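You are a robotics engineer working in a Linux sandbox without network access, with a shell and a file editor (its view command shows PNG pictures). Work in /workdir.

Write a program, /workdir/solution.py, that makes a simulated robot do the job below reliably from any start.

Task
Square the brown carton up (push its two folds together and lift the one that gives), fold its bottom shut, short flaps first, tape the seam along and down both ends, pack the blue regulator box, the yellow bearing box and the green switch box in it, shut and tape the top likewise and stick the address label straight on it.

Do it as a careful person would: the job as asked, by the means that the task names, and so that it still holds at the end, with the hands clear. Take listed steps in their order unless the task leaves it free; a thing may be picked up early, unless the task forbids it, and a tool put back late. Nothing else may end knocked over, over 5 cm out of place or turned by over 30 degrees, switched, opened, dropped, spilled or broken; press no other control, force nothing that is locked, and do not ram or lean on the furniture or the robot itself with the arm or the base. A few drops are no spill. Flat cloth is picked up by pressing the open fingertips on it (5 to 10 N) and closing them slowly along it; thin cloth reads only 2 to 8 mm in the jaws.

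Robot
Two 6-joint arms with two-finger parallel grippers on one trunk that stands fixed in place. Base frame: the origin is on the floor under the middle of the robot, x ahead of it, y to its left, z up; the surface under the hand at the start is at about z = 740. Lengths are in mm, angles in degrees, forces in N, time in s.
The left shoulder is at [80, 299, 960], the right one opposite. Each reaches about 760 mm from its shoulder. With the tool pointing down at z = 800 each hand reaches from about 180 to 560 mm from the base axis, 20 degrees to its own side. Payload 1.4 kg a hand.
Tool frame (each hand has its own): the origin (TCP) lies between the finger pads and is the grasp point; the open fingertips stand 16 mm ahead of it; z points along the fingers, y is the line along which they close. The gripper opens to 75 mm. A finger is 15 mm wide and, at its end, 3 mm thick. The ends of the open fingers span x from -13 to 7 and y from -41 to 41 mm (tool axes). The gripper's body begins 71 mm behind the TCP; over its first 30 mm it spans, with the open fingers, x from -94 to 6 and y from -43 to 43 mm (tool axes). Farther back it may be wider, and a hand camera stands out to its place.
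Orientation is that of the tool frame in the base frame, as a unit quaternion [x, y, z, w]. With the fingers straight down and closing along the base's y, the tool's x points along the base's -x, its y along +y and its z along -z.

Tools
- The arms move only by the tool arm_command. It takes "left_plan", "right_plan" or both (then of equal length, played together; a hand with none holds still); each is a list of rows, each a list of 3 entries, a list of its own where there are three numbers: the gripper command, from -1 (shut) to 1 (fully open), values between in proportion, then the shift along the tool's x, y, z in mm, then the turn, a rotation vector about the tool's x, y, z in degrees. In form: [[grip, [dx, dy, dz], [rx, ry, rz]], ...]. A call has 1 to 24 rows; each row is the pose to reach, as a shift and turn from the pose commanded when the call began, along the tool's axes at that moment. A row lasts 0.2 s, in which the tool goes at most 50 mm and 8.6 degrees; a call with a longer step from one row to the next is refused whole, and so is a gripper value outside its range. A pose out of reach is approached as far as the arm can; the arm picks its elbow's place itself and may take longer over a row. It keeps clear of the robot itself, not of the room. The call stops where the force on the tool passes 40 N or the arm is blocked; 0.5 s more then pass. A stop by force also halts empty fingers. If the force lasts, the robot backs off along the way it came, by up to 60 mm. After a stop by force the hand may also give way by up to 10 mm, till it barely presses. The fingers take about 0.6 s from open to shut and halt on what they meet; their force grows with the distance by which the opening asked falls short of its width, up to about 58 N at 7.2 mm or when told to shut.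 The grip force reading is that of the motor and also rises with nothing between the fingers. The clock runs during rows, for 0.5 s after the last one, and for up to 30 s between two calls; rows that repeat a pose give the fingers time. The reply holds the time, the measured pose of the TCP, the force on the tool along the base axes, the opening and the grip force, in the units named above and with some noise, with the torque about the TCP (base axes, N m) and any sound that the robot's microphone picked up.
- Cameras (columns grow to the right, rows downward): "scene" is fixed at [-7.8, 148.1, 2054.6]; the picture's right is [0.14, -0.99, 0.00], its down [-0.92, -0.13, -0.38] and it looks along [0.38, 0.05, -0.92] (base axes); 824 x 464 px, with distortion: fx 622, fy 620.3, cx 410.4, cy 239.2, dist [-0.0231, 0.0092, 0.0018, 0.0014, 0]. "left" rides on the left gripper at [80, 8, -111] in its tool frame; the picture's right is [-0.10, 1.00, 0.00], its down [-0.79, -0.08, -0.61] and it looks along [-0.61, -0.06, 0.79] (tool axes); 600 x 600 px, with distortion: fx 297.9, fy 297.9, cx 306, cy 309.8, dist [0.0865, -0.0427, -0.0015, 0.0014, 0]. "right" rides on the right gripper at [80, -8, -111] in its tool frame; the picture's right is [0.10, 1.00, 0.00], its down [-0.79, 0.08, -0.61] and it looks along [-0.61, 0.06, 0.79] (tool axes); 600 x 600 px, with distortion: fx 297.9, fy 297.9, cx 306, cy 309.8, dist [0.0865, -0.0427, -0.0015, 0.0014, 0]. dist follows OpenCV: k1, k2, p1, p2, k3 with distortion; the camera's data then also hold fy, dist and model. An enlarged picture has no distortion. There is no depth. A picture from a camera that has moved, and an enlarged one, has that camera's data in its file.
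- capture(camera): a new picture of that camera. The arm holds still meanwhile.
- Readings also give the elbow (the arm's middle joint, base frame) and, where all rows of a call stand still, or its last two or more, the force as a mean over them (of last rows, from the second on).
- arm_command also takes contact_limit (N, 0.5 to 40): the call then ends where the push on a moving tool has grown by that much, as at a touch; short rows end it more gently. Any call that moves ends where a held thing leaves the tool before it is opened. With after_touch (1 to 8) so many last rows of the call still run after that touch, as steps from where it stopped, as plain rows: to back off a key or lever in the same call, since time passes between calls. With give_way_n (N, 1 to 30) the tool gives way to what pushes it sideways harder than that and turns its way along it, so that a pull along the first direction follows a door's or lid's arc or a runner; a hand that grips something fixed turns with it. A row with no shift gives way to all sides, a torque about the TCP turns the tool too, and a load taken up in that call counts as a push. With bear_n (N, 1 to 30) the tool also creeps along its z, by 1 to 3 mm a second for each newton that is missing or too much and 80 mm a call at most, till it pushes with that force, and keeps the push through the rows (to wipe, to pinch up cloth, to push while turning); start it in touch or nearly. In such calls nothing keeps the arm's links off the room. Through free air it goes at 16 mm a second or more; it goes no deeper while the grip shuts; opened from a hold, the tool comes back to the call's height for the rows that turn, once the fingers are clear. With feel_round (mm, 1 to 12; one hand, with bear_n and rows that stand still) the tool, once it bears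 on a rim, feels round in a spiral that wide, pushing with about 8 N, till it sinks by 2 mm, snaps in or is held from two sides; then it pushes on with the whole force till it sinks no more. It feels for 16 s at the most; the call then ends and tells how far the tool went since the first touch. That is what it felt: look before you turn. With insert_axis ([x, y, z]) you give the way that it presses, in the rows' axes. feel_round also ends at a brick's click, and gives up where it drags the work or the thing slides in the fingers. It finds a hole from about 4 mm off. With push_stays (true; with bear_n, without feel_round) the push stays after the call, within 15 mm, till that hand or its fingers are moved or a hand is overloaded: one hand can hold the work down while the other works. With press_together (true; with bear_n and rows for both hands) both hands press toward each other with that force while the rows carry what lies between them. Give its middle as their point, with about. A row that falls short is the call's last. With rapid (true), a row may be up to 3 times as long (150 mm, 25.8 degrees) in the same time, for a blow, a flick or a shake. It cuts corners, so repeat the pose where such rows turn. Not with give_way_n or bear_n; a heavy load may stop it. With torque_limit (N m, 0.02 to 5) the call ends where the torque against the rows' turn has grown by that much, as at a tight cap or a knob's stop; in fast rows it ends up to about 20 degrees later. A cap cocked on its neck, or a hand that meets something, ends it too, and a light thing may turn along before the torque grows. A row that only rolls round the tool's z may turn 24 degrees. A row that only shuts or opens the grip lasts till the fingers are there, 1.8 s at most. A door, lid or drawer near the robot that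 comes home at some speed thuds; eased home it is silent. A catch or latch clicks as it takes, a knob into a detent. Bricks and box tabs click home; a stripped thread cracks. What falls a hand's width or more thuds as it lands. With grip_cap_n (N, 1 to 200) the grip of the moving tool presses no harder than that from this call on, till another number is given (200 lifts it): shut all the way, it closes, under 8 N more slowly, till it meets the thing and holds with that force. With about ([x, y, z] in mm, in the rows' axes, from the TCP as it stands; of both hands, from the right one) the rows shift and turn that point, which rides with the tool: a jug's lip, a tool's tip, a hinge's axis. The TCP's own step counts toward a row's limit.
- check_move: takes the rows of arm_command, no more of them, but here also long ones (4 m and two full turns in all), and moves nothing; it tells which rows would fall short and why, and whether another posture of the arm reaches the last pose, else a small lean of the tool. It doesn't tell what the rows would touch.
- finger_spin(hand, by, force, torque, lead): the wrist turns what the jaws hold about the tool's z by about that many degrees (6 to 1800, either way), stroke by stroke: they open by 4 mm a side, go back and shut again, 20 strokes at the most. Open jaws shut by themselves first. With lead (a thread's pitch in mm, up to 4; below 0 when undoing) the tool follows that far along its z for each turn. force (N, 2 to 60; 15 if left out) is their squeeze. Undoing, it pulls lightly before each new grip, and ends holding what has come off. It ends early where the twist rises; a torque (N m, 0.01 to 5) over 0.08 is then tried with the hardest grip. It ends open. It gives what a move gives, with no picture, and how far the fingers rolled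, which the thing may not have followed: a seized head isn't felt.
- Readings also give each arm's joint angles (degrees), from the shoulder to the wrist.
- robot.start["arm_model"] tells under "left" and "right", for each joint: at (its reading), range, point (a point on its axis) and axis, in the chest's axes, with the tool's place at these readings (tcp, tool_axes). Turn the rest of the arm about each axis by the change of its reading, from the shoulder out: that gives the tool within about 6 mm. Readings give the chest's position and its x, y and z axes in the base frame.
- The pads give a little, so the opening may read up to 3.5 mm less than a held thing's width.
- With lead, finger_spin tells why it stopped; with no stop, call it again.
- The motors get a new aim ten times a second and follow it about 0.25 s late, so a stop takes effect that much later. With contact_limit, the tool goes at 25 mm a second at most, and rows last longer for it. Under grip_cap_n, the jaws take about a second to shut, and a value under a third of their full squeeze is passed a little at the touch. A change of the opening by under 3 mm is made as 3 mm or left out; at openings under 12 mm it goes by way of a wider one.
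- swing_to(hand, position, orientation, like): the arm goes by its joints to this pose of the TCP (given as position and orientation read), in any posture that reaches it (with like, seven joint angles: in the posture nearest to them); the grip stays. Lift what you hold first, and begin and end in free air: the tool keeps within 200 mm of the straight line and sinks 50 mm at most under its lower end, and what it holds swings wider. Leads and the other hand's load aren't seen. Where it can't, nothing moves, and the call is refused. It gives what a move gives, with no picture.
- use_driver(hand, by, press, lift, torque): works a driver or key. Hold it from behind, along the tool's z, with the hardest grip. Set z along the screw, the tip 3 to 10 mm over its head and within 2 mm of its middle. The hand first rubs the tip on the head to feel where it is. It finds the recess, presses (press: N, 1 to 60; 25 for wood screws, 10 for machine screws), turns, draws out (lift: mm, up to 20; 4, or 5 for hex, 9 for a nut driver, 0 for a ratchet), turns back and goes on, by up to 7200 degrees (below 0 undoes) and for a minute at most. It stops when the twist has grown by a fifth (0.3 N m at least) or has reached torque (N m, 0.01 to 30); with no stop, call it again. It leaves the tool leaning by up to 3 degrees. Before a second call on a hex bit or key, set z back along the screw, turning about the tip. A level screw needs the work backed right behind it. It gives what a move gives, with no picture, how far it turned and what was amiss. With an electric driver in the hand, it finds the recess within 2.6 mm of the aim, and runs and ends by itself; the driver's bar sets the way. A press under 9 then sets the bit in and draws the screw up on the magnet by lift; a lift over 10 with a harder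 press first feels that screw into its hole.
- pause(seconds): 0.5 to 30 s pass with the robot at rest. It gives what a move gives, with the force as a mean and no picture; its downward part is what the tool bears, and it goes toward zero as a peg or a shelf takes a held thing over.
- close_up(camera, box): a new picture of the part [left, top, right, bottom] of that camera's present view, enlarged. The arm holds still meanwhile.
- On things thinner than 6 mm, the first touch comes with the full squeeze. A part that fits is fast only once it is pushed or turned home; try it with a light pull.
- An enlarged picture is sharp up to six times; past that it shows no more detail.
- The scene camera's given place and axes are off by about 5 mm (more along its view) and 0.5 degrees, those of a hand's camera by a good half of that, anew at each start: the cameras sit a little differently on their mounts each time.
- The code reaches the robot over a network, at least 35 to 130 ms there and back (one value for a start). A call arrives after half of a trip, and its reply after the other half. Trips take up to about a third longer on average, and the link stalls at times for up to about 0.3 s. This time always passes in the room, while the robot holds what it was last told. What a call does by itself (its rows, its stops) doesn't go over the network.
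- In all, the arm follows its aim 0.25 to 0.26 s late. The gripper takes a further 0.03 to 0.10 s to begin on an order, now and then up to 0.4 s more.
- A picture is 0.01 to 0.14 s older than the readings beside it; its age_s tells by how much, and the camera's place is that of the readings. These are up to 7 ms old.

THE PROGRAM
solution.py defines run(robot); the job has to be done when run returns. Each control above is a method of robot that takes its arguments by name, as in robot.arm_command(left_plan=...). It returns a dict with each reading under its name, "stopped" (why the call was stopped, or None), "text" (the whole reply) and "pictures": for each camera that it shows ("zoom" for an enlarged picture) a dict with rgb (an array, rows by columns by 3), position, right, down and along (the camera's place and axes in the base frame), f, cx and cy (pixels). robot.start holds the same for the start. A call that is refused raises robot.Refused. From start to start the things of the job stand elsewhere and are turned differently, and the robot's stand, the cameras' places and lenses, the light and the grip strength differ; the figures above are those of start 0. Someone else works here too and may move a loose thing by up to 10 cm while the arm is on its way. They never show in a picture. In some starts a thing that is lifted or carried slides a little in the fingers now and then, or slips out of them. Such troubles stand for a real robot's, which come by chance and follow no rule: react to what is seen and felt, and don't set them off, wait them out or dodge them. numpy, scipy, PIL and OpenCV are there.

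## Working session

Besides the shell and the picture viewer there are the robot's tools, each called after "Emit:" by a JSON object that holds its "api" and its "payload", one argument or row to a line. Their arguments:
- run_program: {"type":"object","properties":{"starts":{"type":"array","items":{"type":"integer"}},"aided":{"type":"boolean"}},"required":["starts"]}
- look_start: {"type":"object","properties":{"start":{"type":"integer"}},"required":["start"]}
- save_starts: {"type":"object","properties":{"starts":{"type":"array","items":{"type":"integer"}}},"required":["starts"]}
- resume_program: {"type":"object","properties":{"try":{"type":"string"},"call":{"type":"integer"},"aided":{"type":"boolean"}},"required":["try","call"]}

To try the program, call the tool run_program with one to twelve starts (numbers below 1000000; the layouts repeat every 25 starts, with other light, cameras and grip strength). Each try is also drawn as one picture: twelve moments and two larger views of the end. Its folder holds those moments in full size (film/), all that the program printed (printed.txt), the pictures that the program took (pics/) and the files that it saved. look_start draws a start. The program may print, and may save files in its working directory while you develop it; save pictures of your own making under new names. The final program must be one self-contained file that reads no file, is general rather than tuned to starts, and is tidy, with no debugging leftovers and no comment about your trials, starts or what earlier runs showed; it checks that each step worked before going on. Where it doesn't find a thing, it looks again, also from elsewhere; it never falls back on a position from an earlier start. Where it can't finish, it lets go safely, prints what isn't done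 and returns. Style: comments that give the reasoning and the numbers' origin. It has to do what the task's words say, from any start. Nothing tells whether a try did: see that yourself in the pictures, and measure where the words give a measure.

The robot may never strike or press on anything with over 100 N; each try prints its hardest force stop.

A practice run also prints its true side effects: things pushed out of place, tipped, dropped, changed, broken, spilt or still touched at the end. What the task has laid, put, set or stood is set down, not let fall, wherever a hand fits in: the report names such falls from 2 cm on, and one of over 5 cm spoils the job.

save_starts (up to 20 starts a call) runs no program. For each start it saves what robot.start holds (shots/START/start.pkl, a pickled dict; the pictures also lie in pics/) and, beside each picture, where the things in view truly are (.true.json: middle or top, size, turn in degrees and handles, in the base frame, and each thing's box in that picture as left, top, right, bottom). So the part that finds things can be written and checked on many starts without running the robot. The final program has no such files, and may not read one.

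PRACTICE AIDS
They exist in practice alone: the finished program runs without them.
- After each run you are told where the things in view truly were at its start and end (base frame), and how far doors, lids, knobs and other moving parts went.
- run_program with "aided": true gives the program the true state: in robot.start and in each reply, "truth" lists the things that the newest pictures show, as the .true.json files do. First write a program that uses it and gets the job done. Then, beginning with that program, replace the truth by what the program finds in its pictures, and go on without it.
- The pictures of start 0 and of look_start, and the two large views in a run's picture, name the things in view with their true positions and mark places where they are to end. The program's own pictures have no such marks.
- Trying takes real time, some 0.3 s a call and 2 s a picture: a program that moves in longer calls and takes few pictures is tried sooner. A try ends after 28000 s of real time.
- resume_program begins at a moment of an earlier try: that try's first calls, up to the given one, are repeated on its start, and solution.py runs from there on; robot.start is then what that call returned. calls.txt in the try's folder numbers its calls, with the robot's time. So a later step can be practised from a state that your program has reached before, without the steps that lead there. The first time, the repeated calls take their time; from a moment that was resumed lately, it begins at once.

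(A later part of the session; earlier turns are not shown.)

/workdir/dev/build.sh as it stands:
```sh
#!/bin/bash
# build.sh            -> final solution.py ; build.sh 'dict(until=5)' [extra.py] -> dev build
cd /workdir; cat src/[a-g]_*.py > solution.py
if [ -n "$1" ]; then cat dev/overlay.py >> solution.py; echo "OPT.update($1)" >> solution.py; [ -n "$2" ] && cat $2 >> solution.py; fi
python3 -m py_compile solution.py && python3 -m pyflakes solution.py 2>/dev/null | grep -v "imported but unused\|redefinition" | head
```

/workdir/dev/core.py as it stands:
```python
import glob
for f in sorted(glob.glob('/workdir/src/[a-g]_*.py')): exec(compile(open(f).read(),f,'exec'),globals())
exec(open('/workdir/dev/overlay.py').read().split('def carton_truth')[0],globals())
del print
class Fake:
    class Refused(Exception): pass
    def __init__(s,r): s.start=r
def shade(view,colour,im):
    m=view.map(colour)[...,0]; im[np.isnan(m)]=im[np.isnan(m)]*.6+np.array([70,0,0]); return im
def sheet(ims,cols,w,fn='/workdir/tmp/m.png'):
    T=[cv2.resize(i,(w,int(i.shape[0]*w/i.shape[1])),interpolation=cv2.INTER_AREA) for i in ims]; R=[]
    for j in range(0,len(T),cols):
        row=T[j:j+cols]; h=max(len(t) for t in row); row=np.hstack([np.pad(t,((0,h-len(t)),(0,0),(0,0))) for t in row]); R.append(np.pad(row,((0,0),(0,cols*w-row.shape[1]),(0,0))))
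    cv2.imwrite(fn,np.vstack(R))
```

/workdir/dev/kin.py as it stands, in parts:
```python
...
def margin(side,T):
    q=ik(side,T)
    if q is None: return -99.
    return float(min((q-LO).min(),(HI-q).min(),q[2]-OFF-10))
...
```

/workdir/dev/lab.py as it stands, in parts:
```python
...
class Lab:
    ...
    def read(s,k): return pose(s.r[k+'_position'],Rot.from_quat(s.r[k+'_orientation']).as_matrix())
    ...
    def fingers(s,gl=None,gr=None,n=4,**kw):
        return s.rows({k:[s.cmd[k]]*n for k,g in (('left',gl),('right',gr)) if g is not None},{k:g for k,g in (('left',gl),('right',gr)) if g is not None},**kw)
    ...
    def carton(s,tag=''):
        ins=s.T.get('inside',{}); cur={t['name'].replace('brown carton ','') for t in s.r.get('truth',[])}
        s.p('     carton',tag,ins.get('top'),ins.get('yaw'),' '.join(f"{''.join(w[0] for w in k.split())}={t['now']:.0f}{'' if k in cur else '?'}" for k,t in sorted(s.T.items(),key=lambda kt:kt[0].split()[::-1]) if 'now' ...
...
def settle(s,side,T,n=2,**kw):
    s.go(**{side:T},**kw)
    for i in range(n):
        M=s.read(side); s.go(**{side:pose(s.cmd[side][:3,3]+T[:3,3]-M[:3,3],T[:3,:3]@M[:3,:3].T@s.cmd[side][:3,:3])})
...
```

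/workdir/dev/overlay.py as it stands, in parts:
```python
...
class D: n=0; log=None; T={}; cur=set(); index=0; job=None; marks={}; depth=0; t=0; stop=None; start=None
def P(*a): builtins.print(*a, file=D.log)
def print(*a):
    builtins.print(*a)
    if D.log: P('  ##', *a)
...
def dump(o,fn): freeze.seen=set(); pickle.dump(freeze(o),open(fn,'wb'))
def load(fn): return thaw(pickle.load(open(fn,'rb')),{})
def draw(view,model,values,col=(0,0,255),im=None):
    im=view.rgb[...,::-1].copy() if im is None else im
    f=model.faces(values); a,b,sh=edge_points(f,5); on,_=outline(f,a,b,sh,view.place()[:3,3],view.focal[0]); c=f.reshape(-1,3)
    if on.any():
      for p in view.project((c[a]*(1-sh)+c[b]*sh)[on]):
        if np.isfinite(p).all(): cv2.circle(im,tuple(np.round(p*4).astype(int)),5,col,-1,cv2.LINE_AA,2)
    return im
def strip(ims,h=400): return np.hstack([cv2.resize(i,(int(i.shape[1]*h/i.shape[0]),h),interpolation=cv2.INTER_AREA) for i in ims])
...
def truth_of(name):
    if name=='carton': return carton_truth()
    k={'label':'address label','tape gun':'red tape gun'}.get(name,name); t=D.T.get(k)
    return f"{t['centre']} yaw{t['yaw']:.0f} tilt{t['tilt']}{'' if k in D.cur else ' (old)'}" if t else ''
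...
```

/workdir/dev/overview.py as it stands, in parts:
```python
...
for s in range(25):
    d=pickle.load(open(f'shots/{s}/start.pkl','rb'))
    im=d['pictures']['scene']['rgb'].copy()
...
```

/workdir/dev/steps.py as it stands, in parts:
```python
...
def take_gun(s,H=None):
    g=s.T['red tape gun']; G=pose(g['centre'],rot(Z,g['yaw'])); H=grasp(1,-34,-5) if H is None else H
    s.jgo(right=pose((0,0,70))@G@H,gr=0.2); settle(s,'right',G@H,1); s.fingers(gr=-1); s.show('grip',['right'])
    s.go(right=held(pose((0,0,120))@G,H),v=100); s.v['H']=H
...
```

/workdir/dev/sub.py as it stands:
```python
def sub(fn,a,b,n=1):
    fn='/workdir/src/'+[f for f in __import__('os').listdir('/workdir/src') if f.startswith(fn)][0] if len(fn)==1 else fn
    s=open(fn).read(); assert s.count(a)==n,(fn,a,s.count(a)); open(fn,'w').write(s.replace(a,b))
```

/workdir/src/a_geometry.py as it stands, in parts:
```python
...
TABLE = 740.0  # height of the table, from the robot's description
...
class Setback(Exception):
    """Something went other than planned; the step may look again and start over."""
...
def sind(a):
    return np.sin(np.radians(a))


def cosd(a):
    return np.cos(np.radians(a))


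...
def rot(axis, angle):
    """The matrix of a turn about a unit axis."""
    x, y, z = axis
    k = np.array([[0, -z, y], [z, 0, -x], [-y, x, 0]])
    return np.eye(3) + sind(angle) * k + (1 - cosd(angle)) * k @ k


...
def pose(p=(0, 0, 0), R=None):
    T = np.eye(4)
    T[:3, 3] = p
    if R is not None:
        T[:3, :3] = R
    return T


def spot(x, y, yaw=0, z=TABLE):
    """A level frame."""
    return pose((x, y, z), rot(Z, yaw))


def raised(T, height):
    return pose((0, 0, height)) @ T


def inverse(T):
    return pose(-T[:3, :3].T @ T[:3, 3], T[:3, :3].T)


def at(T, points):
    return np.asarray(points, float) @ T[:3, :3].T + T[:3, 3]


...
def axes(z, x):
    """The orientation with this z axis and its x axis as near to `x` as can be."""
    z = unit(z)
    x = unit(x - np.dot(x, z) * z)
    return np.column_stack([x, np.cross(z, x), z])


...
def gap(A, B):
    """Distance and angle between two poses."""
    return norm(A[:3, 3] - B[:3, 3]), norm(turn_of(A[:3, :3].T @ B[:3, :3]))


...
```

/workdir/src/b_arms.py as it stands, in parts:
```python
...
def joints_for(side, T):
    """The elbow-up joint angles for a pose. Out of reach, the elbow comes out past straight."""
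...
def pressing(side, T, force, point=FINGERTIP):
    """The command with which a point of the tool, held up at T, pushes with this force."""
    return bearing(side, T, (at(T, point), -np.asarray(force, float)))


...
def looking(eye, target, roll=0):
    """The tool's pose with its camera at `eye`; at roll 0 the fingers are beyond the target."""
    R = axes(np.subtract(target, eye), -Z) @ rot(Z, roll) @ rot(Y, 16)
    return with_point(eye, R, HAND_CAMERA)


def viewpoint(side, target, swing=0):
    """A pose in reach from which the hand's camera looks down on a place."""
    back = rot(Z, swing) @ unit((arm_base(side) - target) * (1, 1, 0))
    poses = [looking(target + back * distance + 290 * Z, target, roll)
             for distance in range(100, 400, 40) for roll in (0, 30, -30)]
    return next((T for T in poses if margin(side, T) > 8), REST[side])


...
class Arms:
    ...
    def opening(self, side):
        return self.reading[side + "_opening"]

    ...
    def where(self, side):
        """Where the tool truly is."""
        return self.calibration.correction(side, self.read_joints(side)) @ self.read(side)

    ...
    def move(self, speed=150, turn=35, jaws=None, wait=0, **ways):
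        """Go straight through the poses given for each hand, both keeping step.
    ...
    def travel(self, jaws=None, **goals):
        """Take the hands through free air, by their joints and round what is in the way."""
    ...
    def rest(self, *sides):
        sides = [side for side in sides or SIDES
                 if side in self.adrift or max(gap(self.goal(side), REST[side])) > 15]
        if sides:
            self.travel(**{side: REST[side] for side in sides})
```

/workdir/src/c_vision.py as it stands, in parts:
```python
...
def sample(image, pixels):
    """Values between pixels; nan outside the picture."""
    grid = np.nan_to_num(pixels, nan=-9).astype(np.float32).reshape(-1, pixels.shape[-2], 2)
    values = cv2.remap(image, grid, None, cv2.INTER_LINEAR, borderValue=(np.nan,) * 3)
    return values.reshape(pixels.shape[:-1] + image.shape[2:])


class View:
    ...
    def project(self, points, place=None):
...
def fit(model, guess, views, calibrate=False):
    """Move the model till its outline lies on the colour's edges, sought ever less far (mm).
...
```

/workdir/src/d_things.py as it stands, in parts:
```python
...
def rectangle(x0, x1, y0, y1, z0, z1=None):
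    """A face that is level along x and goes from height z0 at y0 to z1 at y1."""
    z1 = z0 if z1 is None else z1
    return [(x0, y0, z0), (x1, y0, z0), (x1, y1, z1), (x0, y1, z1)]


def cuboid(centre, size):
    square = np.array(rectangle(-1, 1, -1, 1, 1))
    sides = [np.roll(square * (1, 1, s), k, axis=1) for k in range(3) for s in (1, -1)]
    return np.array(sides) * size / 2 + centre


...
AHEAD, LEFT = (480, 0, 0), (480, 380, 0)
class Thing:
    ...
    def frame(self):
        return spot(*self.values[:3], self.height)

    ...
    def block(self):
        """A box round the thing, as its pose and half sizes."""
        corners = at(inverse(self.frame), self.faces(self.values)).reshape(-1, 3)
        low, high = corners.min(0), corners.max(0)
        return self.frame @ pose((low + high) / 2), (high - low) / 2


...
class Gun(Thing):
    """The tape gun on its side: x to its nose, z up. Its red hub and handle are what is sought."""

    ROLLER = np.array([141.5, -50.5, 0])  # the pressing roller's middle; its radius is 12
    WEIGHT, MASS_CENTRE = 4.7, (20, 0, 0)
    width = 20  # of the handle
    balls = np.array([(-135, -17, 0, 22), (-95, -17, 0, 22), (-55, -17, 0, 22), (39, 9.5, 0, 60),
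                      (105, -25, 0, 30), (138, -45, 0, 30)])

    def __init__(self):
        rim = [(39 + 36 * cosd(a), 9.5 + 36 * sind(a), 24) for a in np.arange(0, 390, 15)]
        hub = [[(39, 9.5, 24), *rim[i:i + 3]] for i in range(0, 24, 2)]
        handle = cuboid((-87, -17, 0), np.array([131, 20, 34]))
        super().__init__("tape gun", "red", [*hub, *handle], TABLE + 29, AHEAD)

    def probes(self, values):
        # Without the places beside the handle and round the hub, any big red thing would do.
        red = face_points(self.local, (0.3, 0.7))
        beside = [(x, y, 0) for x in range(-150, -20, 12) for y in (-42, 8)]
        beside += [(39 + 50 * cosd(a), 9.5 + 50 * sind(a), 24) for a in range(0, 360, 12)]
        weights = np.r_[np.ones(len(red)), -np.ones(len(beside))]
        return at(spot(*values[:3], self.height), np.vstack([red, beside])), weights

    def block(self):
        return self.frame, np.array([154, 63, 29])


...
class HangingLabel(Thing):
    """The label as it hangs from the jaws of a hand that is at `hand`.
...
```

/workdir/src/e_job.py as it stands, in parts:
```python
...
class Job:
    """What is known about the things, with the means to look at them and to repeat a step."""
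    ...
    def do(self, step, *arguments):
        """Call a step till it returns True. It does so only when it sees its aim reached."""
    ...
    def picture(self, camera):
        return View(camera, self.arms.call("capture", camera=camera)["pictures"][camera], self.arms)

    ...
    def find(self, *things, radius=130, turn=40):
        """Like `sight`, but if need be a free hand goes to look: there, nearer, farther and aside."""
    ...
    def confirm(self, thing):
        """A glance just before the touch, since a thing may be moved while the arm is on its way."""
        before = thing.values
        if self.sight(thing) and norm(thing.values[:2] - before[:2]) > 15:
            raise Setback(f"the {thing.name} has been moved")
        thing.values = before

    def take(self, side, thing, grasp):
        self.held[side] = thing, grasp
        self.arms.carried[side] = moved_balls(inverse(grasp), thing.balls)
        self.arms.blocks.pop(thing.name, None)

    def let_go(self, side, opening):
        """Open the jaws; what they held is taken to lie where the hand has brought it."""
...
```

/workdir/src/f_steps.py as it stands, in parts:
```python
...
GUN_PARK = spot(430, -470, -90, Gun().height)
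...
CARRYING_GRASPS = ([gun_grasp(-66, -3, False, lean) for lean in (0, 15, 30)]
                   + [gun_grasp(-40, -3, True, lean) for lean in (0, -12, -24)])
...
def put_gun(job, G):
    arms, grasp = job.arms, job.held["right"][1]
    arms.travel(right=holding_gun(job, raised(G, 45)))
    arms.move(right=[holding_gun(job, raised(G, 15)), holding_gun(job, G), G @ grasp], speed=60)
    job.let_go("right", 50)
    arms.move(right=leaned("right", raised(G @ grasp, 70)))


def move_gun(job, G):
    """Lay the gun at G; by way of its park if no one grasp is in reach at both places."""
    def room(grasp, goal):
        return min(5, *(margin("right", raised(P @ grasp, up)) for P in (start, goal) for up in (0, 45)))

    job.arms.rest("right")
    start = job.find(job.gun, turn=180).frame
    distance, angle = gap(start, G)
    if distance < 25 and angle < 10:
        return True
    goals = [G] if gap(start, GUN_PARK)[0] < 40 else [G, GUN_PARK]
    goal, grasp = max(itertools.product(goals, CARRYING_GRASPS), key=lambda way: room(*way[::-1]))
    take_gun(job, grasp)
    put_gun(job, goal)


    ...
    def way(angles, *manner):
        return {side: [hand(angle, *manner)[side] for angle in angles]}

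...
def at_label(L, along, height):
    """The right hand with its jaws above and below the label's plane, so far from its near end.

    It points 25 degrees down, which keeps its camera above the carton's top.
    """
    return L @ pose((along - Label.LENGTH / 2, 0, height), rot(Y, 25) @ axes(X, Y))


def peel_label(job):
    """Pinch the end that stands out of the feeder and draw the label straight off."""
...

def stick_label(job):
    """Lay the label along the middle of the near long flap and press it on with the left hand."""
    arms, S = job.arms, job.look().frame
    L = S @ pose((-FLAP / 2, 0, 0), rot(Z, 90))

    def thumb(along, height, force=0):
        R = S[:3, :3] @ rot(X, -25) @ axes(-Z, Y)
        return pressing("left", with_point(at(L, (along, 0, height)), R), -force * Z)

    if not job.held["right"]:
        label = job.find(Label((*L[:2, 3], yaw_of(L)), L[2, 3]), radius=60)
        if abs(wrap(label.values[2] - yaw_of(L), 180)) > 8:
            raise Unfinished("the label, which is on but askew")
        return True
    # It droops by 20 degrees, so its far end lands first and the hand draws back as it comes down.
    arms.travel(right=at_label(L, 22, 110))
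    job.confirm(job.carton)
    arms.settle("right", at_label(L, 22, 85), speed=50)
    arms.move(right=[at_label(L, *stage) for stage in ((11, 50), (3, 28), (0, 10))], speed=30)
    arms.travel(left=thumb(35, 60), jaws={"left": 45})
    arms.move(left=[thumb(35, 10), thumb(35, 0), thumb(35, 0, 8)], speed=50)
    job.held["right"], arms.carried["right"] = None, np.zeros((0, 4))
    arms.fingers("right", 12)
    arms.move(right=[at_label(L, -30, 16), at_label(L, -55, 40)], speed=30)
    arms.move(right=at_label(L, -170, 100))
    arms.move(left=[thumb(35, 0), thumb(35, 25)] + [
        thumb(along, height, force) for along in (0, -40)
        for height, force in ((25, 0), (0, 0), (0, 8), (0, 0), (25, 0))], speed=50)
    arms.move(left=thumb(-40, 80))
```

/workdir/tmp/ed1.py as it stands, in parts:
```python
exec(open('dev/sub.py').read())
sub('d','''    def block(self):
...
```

```bash
cd /workdir && cat > tmp/ed2.py <<'EOF'
exec(open('dev/sub.py').read())
sub('f','''def stick_label(job):
    """Lay the label''','''def label_offset(job, S):
    """The motion of the right hand, in its own frame, that undoes the label's slide in its jaws.

    Over the carton's middle and seen from above, both long edges stand out against the board.
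    """
    arms, middle = job.arms, S @ spot(0, 0, 90, 0)
    arms.travel(right=at_label(middle, 30, 105), jaws={"left": 75},
                left=looking(at(middle, (145, 0, 230)), at(middle, (20, 0, 70))))
    job.confirm(job.carton)
    label = HangingLabel(arms.where("right"))
    support, (_, across, turn, *_) = fit(label, label.values, [job.picture("left")])
    arms.rest("left")
    if support < label.enough:
        return pose()
    return label.PADS @ inverse(spot(0, across, turn, 0)) @ inverse(label.PADS)


def stick_label(job):
    """Lay the label''')
sub('f','''    # It droops by 20 degrees, so its far end lands first and the hand draws back as it comes down.
    arms.travel(right=at_label(L, 22, 110))
    job.confirm(job.carton)
    arms.settle("right", at_label(L, 22, 85), speed=50)
    arms.move(right=[at_label(L, *stage) for stage in ((11, 50), (3, 28), (0, 10))], speed=30)
''','''    offset = label_offset(job, S)
    # It droops by 20 degrees, so its far end lands first and the hand draws back as it comes down.
    arms.move(right=at_label(L, 22, 110) @ offset, speed=80)
    job.confirm(job.carton)
    arms.settle("right", at_label(L, 22, 85) @ offset, speed=50)
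    arms.move(right=[at_label(L, *stage) @ offset for stage in ((11, 50), (3, 28), (0, 10))], speed=30)
''')
sub('f','''    arms.move(right=[at_label(L, -30, 16), at_label(L, -55, 40)], speed=30)
''','''    arms.move(right=[at_label(L, *stage) @ offset for stage in ((-30, 16), (-55, 40))], speed=30)
''')
EOF
python3 tmp/ed2.py
cat > tmp/side.py <<'EOF'
exec(open('/workdir/dev/core.py').read())
for x in (413,447,480):
 for pitch in (20,25,30,35):
  for yaw in (0,-15):
    out=[]
    for y,s in ((-400,1),(-400,-1),(-540,1),(-540,-1)):
        R=rot(Z,yaw)@rot(Y,pitch)@axes(X,s*Y)
        out.append([round(margin('right',pose((x,y,z),R))) for z in (772,)]+[round(margin('right',pose((x-40,y,790),R)))])
    R=rot(Z,yaw)@rot(Y,pitch)@axes(X,Y)
    air=[round(min(margin('right',pose((x,-450,z),R@rot(Z,a*sg))) for a in range(0,181,20))) for z in (880,980) for sg in (1,-1)]
    print(x,pitch,yaw,out,air)
R=rot(Y,25)@axes(X,Y); print(joints_for('right',pose((447,-400,772),R)),joints_for('right',pose((447,-400,772),R@rot(Z,180))))
EOF
python3 tmp/side.py; python3 - <<'EOF'
import json,glob
for s in range(25):
    f=glob.glob(f'/workdir/shots/{s}/pics/*scene.true.json')
    T=json.load(open(f[0])); T=T if isinstance(T,list) else T.get('things',T)
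    d={t['name']:t for t in T}
    print(s,[(k[:12],d[k]['centre'][:2],round(d[k]['yaw'])) for k in ('brown carton','red tape gun','address label') if k in d])
EOF
```

```text
413 20 0 [[-6, -9], [-24, -36], [28, 33], [6, 5]] [-57, 12, -57, 18]
413 20 -15 [[-20, -28], [-21, -33], [10, 11], [-5, -9]] [-56, 11, -56, 19]
413 25 0 [[5, 4], [-12, -22], [39, 36], [6, 1]] [-54, 14, -54, 16]
413 25 -15 [[-9, -15], [-10, -20], [20, 22], [6, 4]] [-57, 14, -57, 24]
413 30 0 [[17, 15], [1, -6], [44, 40], [3, -2]] [-51, 14, -51, 14]
413 30 -15 [[4, 0], [3, -4], [31, 32], [17, 14]] [-58, 17, -58, 27]
413 35 0 [[24, 16], [14, 6], [47, 44], [1, -4]] [-53, 12, -53, 12]
413 35 -15 [[17, 9], [16, 8], [40, 33], [16, 13]] [-59, 20, -59, 27]
447 20 0 [[0, -4], [-13, -22], [29, 31], [10, 9]] [-59, 19, -59, 19]
447 20 -15 [[-11, -18], [-11, -20], [13, 12], [2, -2]] [-55, 19, -55, 26]
447 25 0 [[11, 8], [-2, -9], [40, 40], [9, 5]] [-57, 17, -57, 17]
447 25 -15 [[0, -6], [0, -7], [23, 23], [12, 9]] [-56, 21, -56, 28]
447 30 0 [[22, 21], [9, 5], [47, 43], [6, 2]] [-54, 16, -54, 16]
447 30 -15 [[11, 8], [12, 7], [33, 34], [19, 17]] [-56, 24, -56, 28]
447 35 0 [[31, 22], [21, 13], [50, 47], [4, 0]] [-52, 14, -52, 14]
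447 35 -15 [[23, 16], [24, 15], [44, 38], [19, 16]] [-57, 28, -57, 28]
480 20 0 [[6, 2], [-5, -12], [31, 31], [14, 11]] [-61, 20, -61, 20]
480 20 -15 [[-3, -9], [-2, -9], [17, 15], [8, 3]] [-54, 24, -54, 29]
480 25 0 [[16, 13], [6, 0], [41, 42], [11, 8]] [-59, 19, -59, 19]
480 25 -15 [[7, 2], [8, 3], [27, 26], [18, 14]] [-55, 29, -55, 29]
480 30 0 [[27, 25], [17, 13], [50, 46], [8, 6]] [-56, 17, -56, 17]
480 30 -15 [[18, 15], [19, 15], [37, 36], [21, 19]] [-55, 29, -55, 29]
480 35 0 [[37, 29], [22, 20], [53, 50], [6, 3]] [-55, 16, -55, 16]
480 35 -15 [[29, 23], [30, 23], [44, 44], [20, 18]] [-55, 29, -55, 29]
[-31.4  50.  146.  -77.4  61.8  75.5] [-13.2  52.5 153.4 -90.3  78.  -95.7]
0 [('red tape gun', [499.0, -246.0], 10), ('address labe', [690.0, -60.0], -90)]
1 [('brown carton', [351.0, 210.0], -91), ('red tape gun', [430.0, -204.0], 10), ('address labe', [685.0, -66.0], -86)]
2 [('red tape gun', [549.0, -196.0], 10), ('address labe', [740.0, -10.0], -90)]
3 [('brown carton', [405.0, 175.0], -90), ('red tape gun', [449.0, -246.0], 10), ('address labe', [640.0, -60.0], -90)]
4 [('brown carton', [405.0, 175.0], -90), ('red tape gun', [449.0, -246.0], 10), ('address labe', [640.0, -60.0], -90)]
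5 [('brown carton', [405.0, 175.0], -90), ('red tape gun', [449.0, -246.0], 10), ('address labe', [640.0, -60.0], -90)]
6 [('brown carton', [358.0, 185.0], -64), ('red tape gun', [447.0, -203.0], 15), ('address labe', [673.0, -89.0], -97)]
7 [('red tape gun', [549.0, -196.0], 10), ('address labe', [740.0, -10.0], -90)]
8 [('brown carton', [505.0, 175.0], -90), ('red tape gun', [549.0, -246.0], 10), ('address labe', [740.0, -60.0], -90)]
9 [('brown carton', [405.0, 175.0], -90), ('red tape gun', [449.0, -246.0], 10), ('address labe', [640.0, -60.0], -90)]
10 [('brown carton', [455.0, 225.0], -90), ('red tape gun', [499.0, -196.0], 10), ('address labe', [690.0, -10.0], -90)]
11 [('brown carton', [449.0, 219.0], -73), ('red tape gun', [505.0, -223.0], 8), ('address labe', [737.0, -72.0], -65)]
12 [('red tape gun', [499.0, -168.0], 21), ('address labe', [725.0, -22.0], -92)]
13 [('brown carton', [454.0, 168.0], -81), ('red tape gun', [409.0, -246.0], 5), ('address labe', [725.0, -47.0], -98)]
14 [('brown carton', [477.0, 150.0], -83), ('red tape gun', [420.0, -239.0], 14), ('address labe', [686.0, -78.0], -94)]
15 [('brown carton', [415.0, 187.0], -71), ('red tape gun', [472.0, -173.0], 2), ('address labe', [726.0, -35.0], -91)]
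16 [('brown carton', [505.0, 225.0], -90), ('red tape gun', [549.0, -196.0], 10), ('address labe', [740.0, -10.0], -90)]
17 [('brown carton', [459.0, 203.0], -78), ('address labe', [754.0, -70.0], -79)]
18 [('red tape gun', [189.0, -545.0], -32), ('address labe', [403.0, -506.0], -119)]
19 [('red tape gun', [486.0, -162.0], 19), ('address labe', [740.0, 0.0], -105)]
20 [('brown carton', [377.0, 165.0], -68), ('red tape gun', [452.0, -246.0], 15), ('address labe', [646.0, -55.0], -98)]
21 [('brown carton', [455.0, 275.0], -90), ('red tape gun', [499.0, -146.0], 10), ('address labe', [690.0, 40.0], -90)]
22 [('brown carton', [515.0, 141.0], -77), ('red tape gun', [536.0, -214.0], -6), ('address labe', [765.0, -57.0], -93)]
23 [('brown carton', [463.0, 139.0], -85), ('red tape gun', [456.0, -226.0], 8), ('address labe', [752.0, -72.0], -70)]
24 [('brown carton', [501.0, 153.0], -98), ('address labe', [781.0, -52.0], -90)]
```

```bash
cd /workdir && python3 - <<'EOF'
exec(open('/workdir/dev/core.py').read())
import pickle
ims=[]
for s in range(25):
    st=pickle.load(open(f'shots/{s}/start.pkl','rb')); job=Job(Fake(st)); v=job.scene
    x,y=np.mgrid[900:150:-3,300:-1000:-3]
    p=v.project(np.dstack([x,y,np.full(x.shape,740.)])); im=np.nan_to_num(sample(v.rgb.astype(np.float32),p))[...,::-1].astype(np.uint8).copy()
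    if (im[:,300:330].sum(-1)>0).mean()<.5: continue
    for yy in range(-900,300,100): cv2.line(im,((300-yy)//3,0),((300-yy)//3,8),(0,0,255),1)
    for xx in range(200,900,100): cv2.line(im,(0,(900-xx)//3),(8,(900-xx)//3),(0,0,255),1)
    cv2.rectangle(im,((300+316)//3,(900-493)//3),((300+624)//3,(900-367)//3),(0,255,0),1); cv2.putText(im,str(s),(10,20),0,.6,(0,255,255),2)
    ims.append(im)
print(len(ims)); sheet(ims[:12],3,520)
EOF
```

```text
18
```

View /workdir/tmp/m.png

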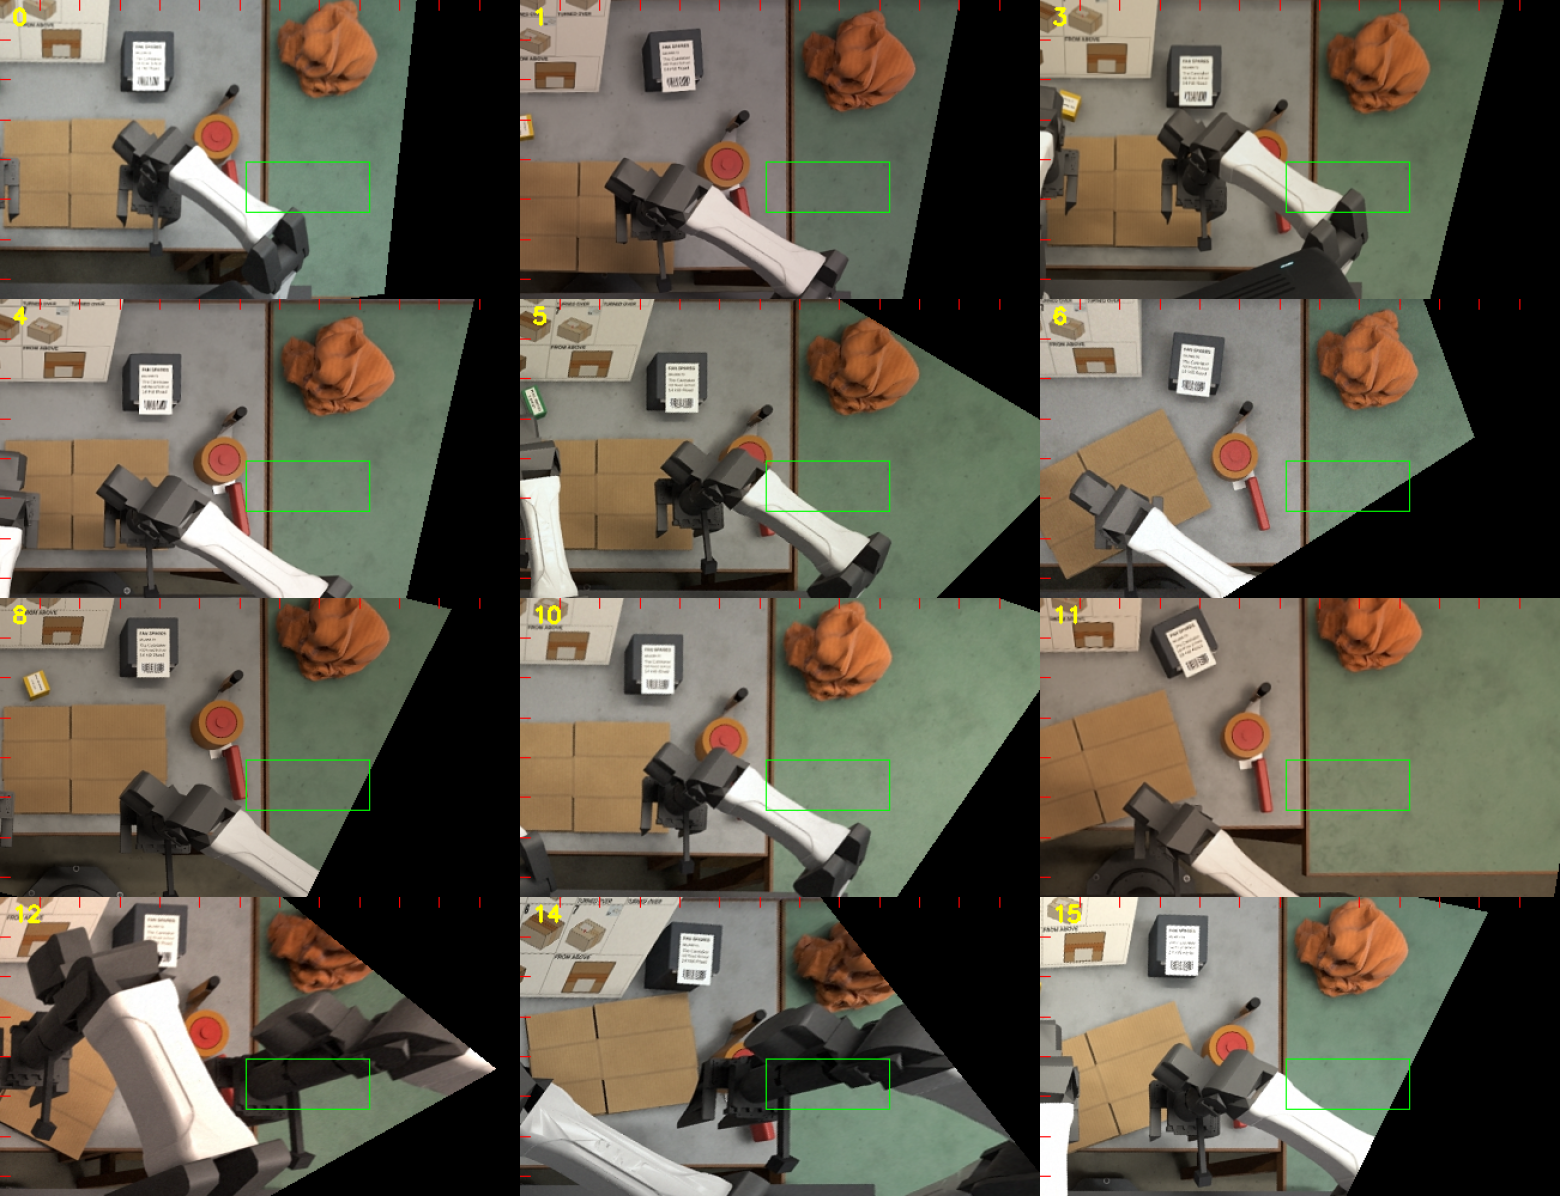

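```bash
cd /workdir && grep -c "label_offset" src/f_steps.py && cat > tmp/side.py <<'EOF'
exec(open('/workdir/dev/core.py').read())
for x in (450,480):
 for pitch in (18,22,26):
  for yaw in (0,-10,-20):
    out=[]
    for y,s in ((-560,1),(-500,-1),(-560,-1)):
        R=rot(Z,yaw)@rot(Y,pitch)@axes(X,s*Y)
        out.append([round(margin('right',pose((x+dx,y,z),R))) for dx,z in ((0,770),(-45,770),(-45,850))])
    R=rot(Z,yaw)@rot(Y,pitch)@axes(X,Y)
    air=[round(min(margin('right',pose((x-30,-540,z),R@rot(Z,-a))) for a in range(0,181,20))) for z in (1000,)]
    print(x,pitch,yaw,out,air)
EOF
python3 tmp/side.py
```

```text
2
450 18 0 [[29, 29, 34], [-2, -10, 10], [10, 6, 8]] [11]
450 18 -10 [[18, 15, 29], [-7, -17, 3], [3, -4, 14]] [18]
450 18 -20 [[9, 4, 20], [-7, -18, 1], [0, -8, 9]] [24]
450 22 0 [[38, 36, 36], [6, -1, 11], [9, 5, 5]] [8]
450 22 -10 [[26, 23, 39], [1, -8, 14], [11, 5, 14]] [17]
450 22 -20 [[17, 13, 29], [1, -10, 12], [8, 0, 19]] [23]
450 26 0 [[43, 39, 39], [12, 9, 9], [7, 2, 2]] [6]
450 26 -10 [[34, 32, 41], [10, 1, 17], [15, 12, 12]] [15]
450 26 -20 [[25, 21, 34], [9, -1, 17], [16, 8, 20]] [23]
480 18 0 [[31, 29, 37], [3, -5, 13], [13, 8, 11]] [13]
480 18 -10 [[20, 16, 30], [0, -10, 8], [8, 1, 17]] [20]
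480 18 -20 [[13, 7, 22], [0, -11, 7], [6, -3, 13]] [25]
480 22 0 [[39, 37, 39], [11, 4, 13], [11, 8, 8]] [11]
480 22 -10 [[28, 25, 39], [7, -2, 18], [15, 9, 16]] [18]
480 22 -20 [[20, 15, 31], [7, -3, 17], [13, 5, 22]] [25]
480 26 0 [[46, 42, 42], [14, 11, 11], [9, 5, 5]] [8]
480 26 -10 [[36, 33, 45], [15, 7, 19], [17, 14, 14]] [17]
480 26 -20 [[28, 23, 39], [15, 6, 23], [21, 13, 22]] [24]
```

```bash
cd /workdir && cat > tmp/ed3.py <<'EOF'
exec(open('dev/sub.py').read())
sub('d','''    width = 20  # of the handle
    balls = np.array([(-135, -17, 0, 22), (-95, -17, 0, 22), (-55, -17, 0, 22), (39, 9.5, 0, 60),
                      (105, -25, 0, 30), (138, -45, 0, 30)])

    def __init__(self):
        rim = [(39 + 36 * cosd(a), 9.5 + 36 * sind(a), 24) for a in np.arange(0, 390, 15)]
        hub = [[(39, 9.5, 24), *rim[i:i + 3]] for i in range(0, 24, 2)]
        handle = cuboid((-87, -17, 0), np.array([131, 20, 34]))
        super().__init__("tape gun", "red", [*hub, *handle], TABLE + 29, AHEAD)
''','''    width = 20  # of the handle

    def __init__(self, upside_down=False, values=AHEAD):
        """After a fall it may lie on its other side, where it is its own mirror image."""
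        self.upside_down, self.mirror = upside_down, np.array([1, -1 if upside_down else 1, 1])
        self.balls = np.array([(-135, -17, 0, 22), (-95, -17, 0, 22), (-55, -17, 0, 22), (39, 9.5, 0, 60),
                               (105, -25, 0, 30), (138, -45, 0, 30)]) * (*self.mirror, 1)
        rim = [(39 + 36 * cosd(a), 9.5 + 36 * sind(a), 24) for a in np.arange(0, 390, 15)]
        hub = [[(39, 9.5, 24), *rim[i:i + 3]] for i in range(0, 24, 2)]
        handle = cuboid((-87, -17, 0), np.array([131, 20, 34]))
        super().__init__("tape gun", "red", [*hub, *handle] * self.mirror, TABLE + 29, values)
''')
sub('d','''        return at(spot(*values[:3], self.height), np.vstack([red, beside])), weights''',
'''        return at(spot(*values[:3], self.height), np.vstack([red, beside * self.mirror])), weights''')
sub('f','''def move_gun(job, G):
    """Lay the gun at G; by way of its park if no one grasp is in reach at both places."""
    def room(grasp, goal):
        return min(5, *(margin("right", raised(P @ grasp, up)) for P in (start, goal) for up in (0, 45)))

    job.arms.rest("right")
    start = job.find(job.gun, turn=180).frame
    distance, angle = gap(start, G)
    if distance < 25 and angle < 10:
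        return True
    goals = [G] if gap(start, GUN_PARK)[0] < 40 else [G, GUN_PARK]
    goal, grasp = max(itertools.product(goals, CARRYING_GRASPS), key=lambda way: room(*way[::-1]))
    take_gun(job, grasp)
    put_gun(job, goal)
''','''def gun_is_at(job, G):
    """Look for the gun, either side up, and tell whether it lies at G."""
    job.arms.rest("right")
    job.gun = job.find(job.gun, Gun(not job.gun.upside_down, job.gun.values), turn=180)
    distance, angle = gap(job.gun.frame, G)
    return distance < 25 and angle < 10


def carry_gun(job, G):
    """Lay the gun at G; or at its park, if no one grasp is in reach at both places."""
    def room(goal, grasp):
        return min(5, *(margin("right", raised(P @ grasp, up)) for P in (start, goal) for up in (0, 45)))

    start = job.gun.frame
    goals = [G] if gap(start, GUN_PARK)[0] < 40 else [G, GUN_PARK]
    grasps = [pose(grasp[:3, 3] * job.gun.mirror, grasp[:3, :3]) for grasp in CARRYING_GRASPS]
    goal, grasp = max(itertools.product(goals, grasps), key=lambda way: room(*way))
    take_gun(job, grasp)
    put_gun(job, goal)


def move_gun(job, G):
    there = gun_is_at(job, G)
    if job.gun.upside_down:
        return job.do(turn_gun_over)
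    return there or carry_gun(job, G)


# Beyond the park, the hand can lie nearly level with either finger down.
TURNING_PLACE = spot(485, -500, 85, Gun().height)


def turn_gun_over(job):
    """Slide a finger under the handle, lift the gun, and roll it over about the fingers."""
    there = gun_is_at(job, TURNING_PLACE)
    if not job.gun.upside_down:
        return True
    return roll_gun(job) if there else carry_gun(job, TURNING_PLACE)


def roll_gun(job):
    arms, gun = job.arms, job.gun
    level = pose((-60, -17, 0) * gun.mirror, axes(-Y, X))  # the grasp, were the table not in the way

    def hand(back, height, roll=0, force=0):
        """At height 0, the lower one of the fingers 56 mm apart just touches the table."""
        T = raised(start @ pose((0, 0, -back), rot(X, 22) @ rot(Z, -roll)), height + 6)
        return pressing("right", T, -force * Z)

    start = gun.frame @ level
    arms.travel(right=hand(40, 70), jaws={"right": 56})
    job.confirm(gun)
    arms.settle("right", hand(40, 10), speed=60)
    arms.move(right=[hand(40, 0), hand(35, 0, 0, 3), hand(-3, 0, 0, 3)], speed=30)
    arms.fingers("right", 0, 200)
    job.take("right", gun, level)
    # The nose, 215 mm from the jaws, passes underneath.
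    arms.move(right=[hand(0, 60), hand(20, 240)], speed=80)
    if abs(arms.opening("right") - 34) > 7:
        raise Setback("the jaws did not get the tape gun")
    arms.move(right=[hand(20, 240, roll) for roll in range(20, 181, 20)])
    # It lands on the roll's far edge, and settles as the jaws open.
    arms.move(right=[hand(0, 60, 180), hand(0, 18, 180)], speed=60)
    job.gun = Gun(not gun.upside_down)
    job.take("right", job.gun, pose((-60, -17, 0) * job.gun.mirror, axes(Y, X)))
    job.let_go("right", 56)
    arms.move(right=[hand(0, 0, 180, 1), hand(45, 0, 180, 1), hand(45, 80, 180)], speed=40)
''')
EOF
python3 tmp/ed3.py
cat > tmp/x3.py <<'EOF'

# ---- scenario: label on the flat carton with a skewed pinch; gun rolled over twice
SKEW={3:0,21:7,14:-7}
_at_label=at_label
def x_peel(job):
    global at_label
    k=HangingLabel.PADS@spot(0,0,SKEW[D.start],0)@inverse(HangingLabel.PADS)
    at_label=lambda L,a,h:_at_label(L,a,h)@(k if L[2,3]>100 else pose())
    try: return peel_label(job)
    finally: at_label=_at_label
class Flat:
    def __init__(s,f): s.frame=f
def x_stick(job):
    global _look
    if not hasattr(D,'S'): D.S=spot(*at(job.carton.frame,(0,10,0))[:2],0,751); P('target',D.S[:2,3]-(42.5,0))
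    look=Job.look
    def fake(self): look(self); return Flat(D.S)
    Job.look=fake
    try: return stick_label(job)
    finally: Job.look=look
_fit2=fit
def fit(model,guess,views,*a,**k):
    s,v=_fit2(model,guess,views,*a,**k)
    if isinstance(model,HangingLabel):
        dump(dict(pads=model.pads,views=views),f'hang{D.n:04d}.pkl'); P('  hanging',round(s,2),v); cv2.imwrite(f'hang{D.n:04d}.jpg',draw(views[0],model,v))
    return s,v
def survey(job):
    arms=job.arms; g=job.gun
    for shift,swing in (None,None),(0,0),(-100,30):
        arms.rest('right') if shift is None else arms.travel(right=viewpoint('right',g.frame[:3,3]+shift*X,swing))
        views=job.views(g,190); dump(dict(models=[g],views=views,radius=190,turn=180,truth={k:D.T[k] for k in D.cur}),f'g{D.n:04d}.pkl')
        cv2.imwrite(f'g{D.n:04d}.jpg',strip([draw(w,g,g.values) for w in views])); P('  survey',D.n,g.upside_down,g.values,truth_of('tape gun'))
    t=D.T['red tape gun']; g.values=np.r_[np.array(t['centre'][:2])+D.bias,t['yaw']]; arms.blocks[g.name]=g.block()
_sight=Job.sight
def sight(self,*things,**k):
    if isinstance(things[0],Gun) and things[0].upside_down:
        views=self.views(things[0],130); dump(dict(models=[things[0]],views=views,radius=130,turn=40,truth={k:D.T[k] for k in D.cur}),f'g{D.n:04d}.pkl'); return things[0]
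    return _sight(self,*[t for t in things if not getattr(t,'upside_down',0)],**k)
Job.sight=sight
def x_roll(job):
    if not hasattr(D,'bias'): D.bias=job.gun.values[:2]-D.T['red tape gun']['centre'][:2]; P('bias',D.bias)
    roll_gun(job); survey(job); return True
def x_carry(job,G):
    carry_gun(job,G); survey(job); return True
def plan(job):
    first=[(find_carton,),(calibrate,),(find_tools,)]
    if D.start in SKEW: return {'a':first+[(x_peel,),(x_stick,)]}
    return {'a':first+[(move_gun,TURNING_PLACE@pose(34*Y)),(x_roll,),(x_carry,spot(440,-260,{4:-20,11:20,12:60}[D.start],769)),(x_carry,TURNING_PLACE),(x_roll,),(move_gun,GUN_PARK)]}
EOF
python3 - <<'EOF'
exec(open('/workdir/dev/core.py').read())
g=Gun(True,(485,-500,85)); level=pose((-60,-17,0)*g.mirror,axes(-Y,X)); start=g.frame@level
for back,h,roll in ((40,70,0),(40,0,0),(0,0,0),(20,240,0),(20,240,90),(20,240,180),(0,18,180),(0,0,180),(45,0,180),(45,80,180)):
    T=raised(start@pose((0,0,-back),rot(X,22)@rot(Z,-roll)),h+6)
    print(back,h,roll,round(margin('right',T)),T[:3,3],T[:3,2]*100,at(T,[(-3,31,16),(-3,-31,16)])[:,2],'nose',at(T@inverse(level),(150,45,0)))
print((T@inverse(pose((-60,-17,0),axes(Y,X))))*10)
EOF
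dev/build.sh 'dict(strict=1)' tmp/x3.py
```

```text
40 70 0 42 [ 423.  -554.8  845. ] [ 92.4  -8.1 -37.5] [867.7 810.3] nose [ 415.4 -343.3  855.5]
40 0 0 30 [ 423.  -554.8  775. ] [ 92.4  -8.1 -37.5] [797.7 740.3] nose [ 415.4 -343.3  785.5]
0 0 0 32 [ 462.8 -558.3  775. ] [ 92.4  -8.1 -37.5] [797.7 740.3] nose [ 455.3 -346.8  785.5]
20 240 0 45 [ 442.9 -556.5 1015. ] [ 92.4  -8.1 -37.5] [1037.7  980.3] nose [ 435.4 -345.1 1025.5]
20 240 90 52 [ 442.9 -556.5 1015. ] [ 92.4  -8.1 -37.5] [1011.8 1011.8] nose [ 338.7 -547.4  830.8]
20 240 180 13 [ 442.9 -556.5 1015. ] [ 92.4  -8.1 -37.5] [ 980.3 1037.7] nose [ 398.7 -763.5 1025.5]
0 18 180 14 [ 462.8 -558.3  793. ] [ 92.4  -8.1 -37.5] [758.3 815.7] nose [ 418.7 -765.2  803.5]
0 0 180 14 [ 462.8 -558.3  775. ] [ 92.4  -8.1 -37.5] [740.3 797.7] nose [ 418.7 -765.2  785.5]
45 0 180 10 [ 418.  -554.4  775. ] [ 92.4  -8.1 -37.5] [740.3 797.7] nose [ 373.8 -761.3  785.5]
45 80 180 11 [ 418.  -554.4  855. ] [ 92.4  -8.1 -37.5] [820.3 877.7] nose [ 373.8 -761.3  865.5]
[[   -0.9     9.2     3.7  4284.8]
 [  -10.     -0.8    -0.3 -6155.1]
 [   -0.     -3.7     9.3  8486.3]
 [    0.      0.      0.     10. ]]
```

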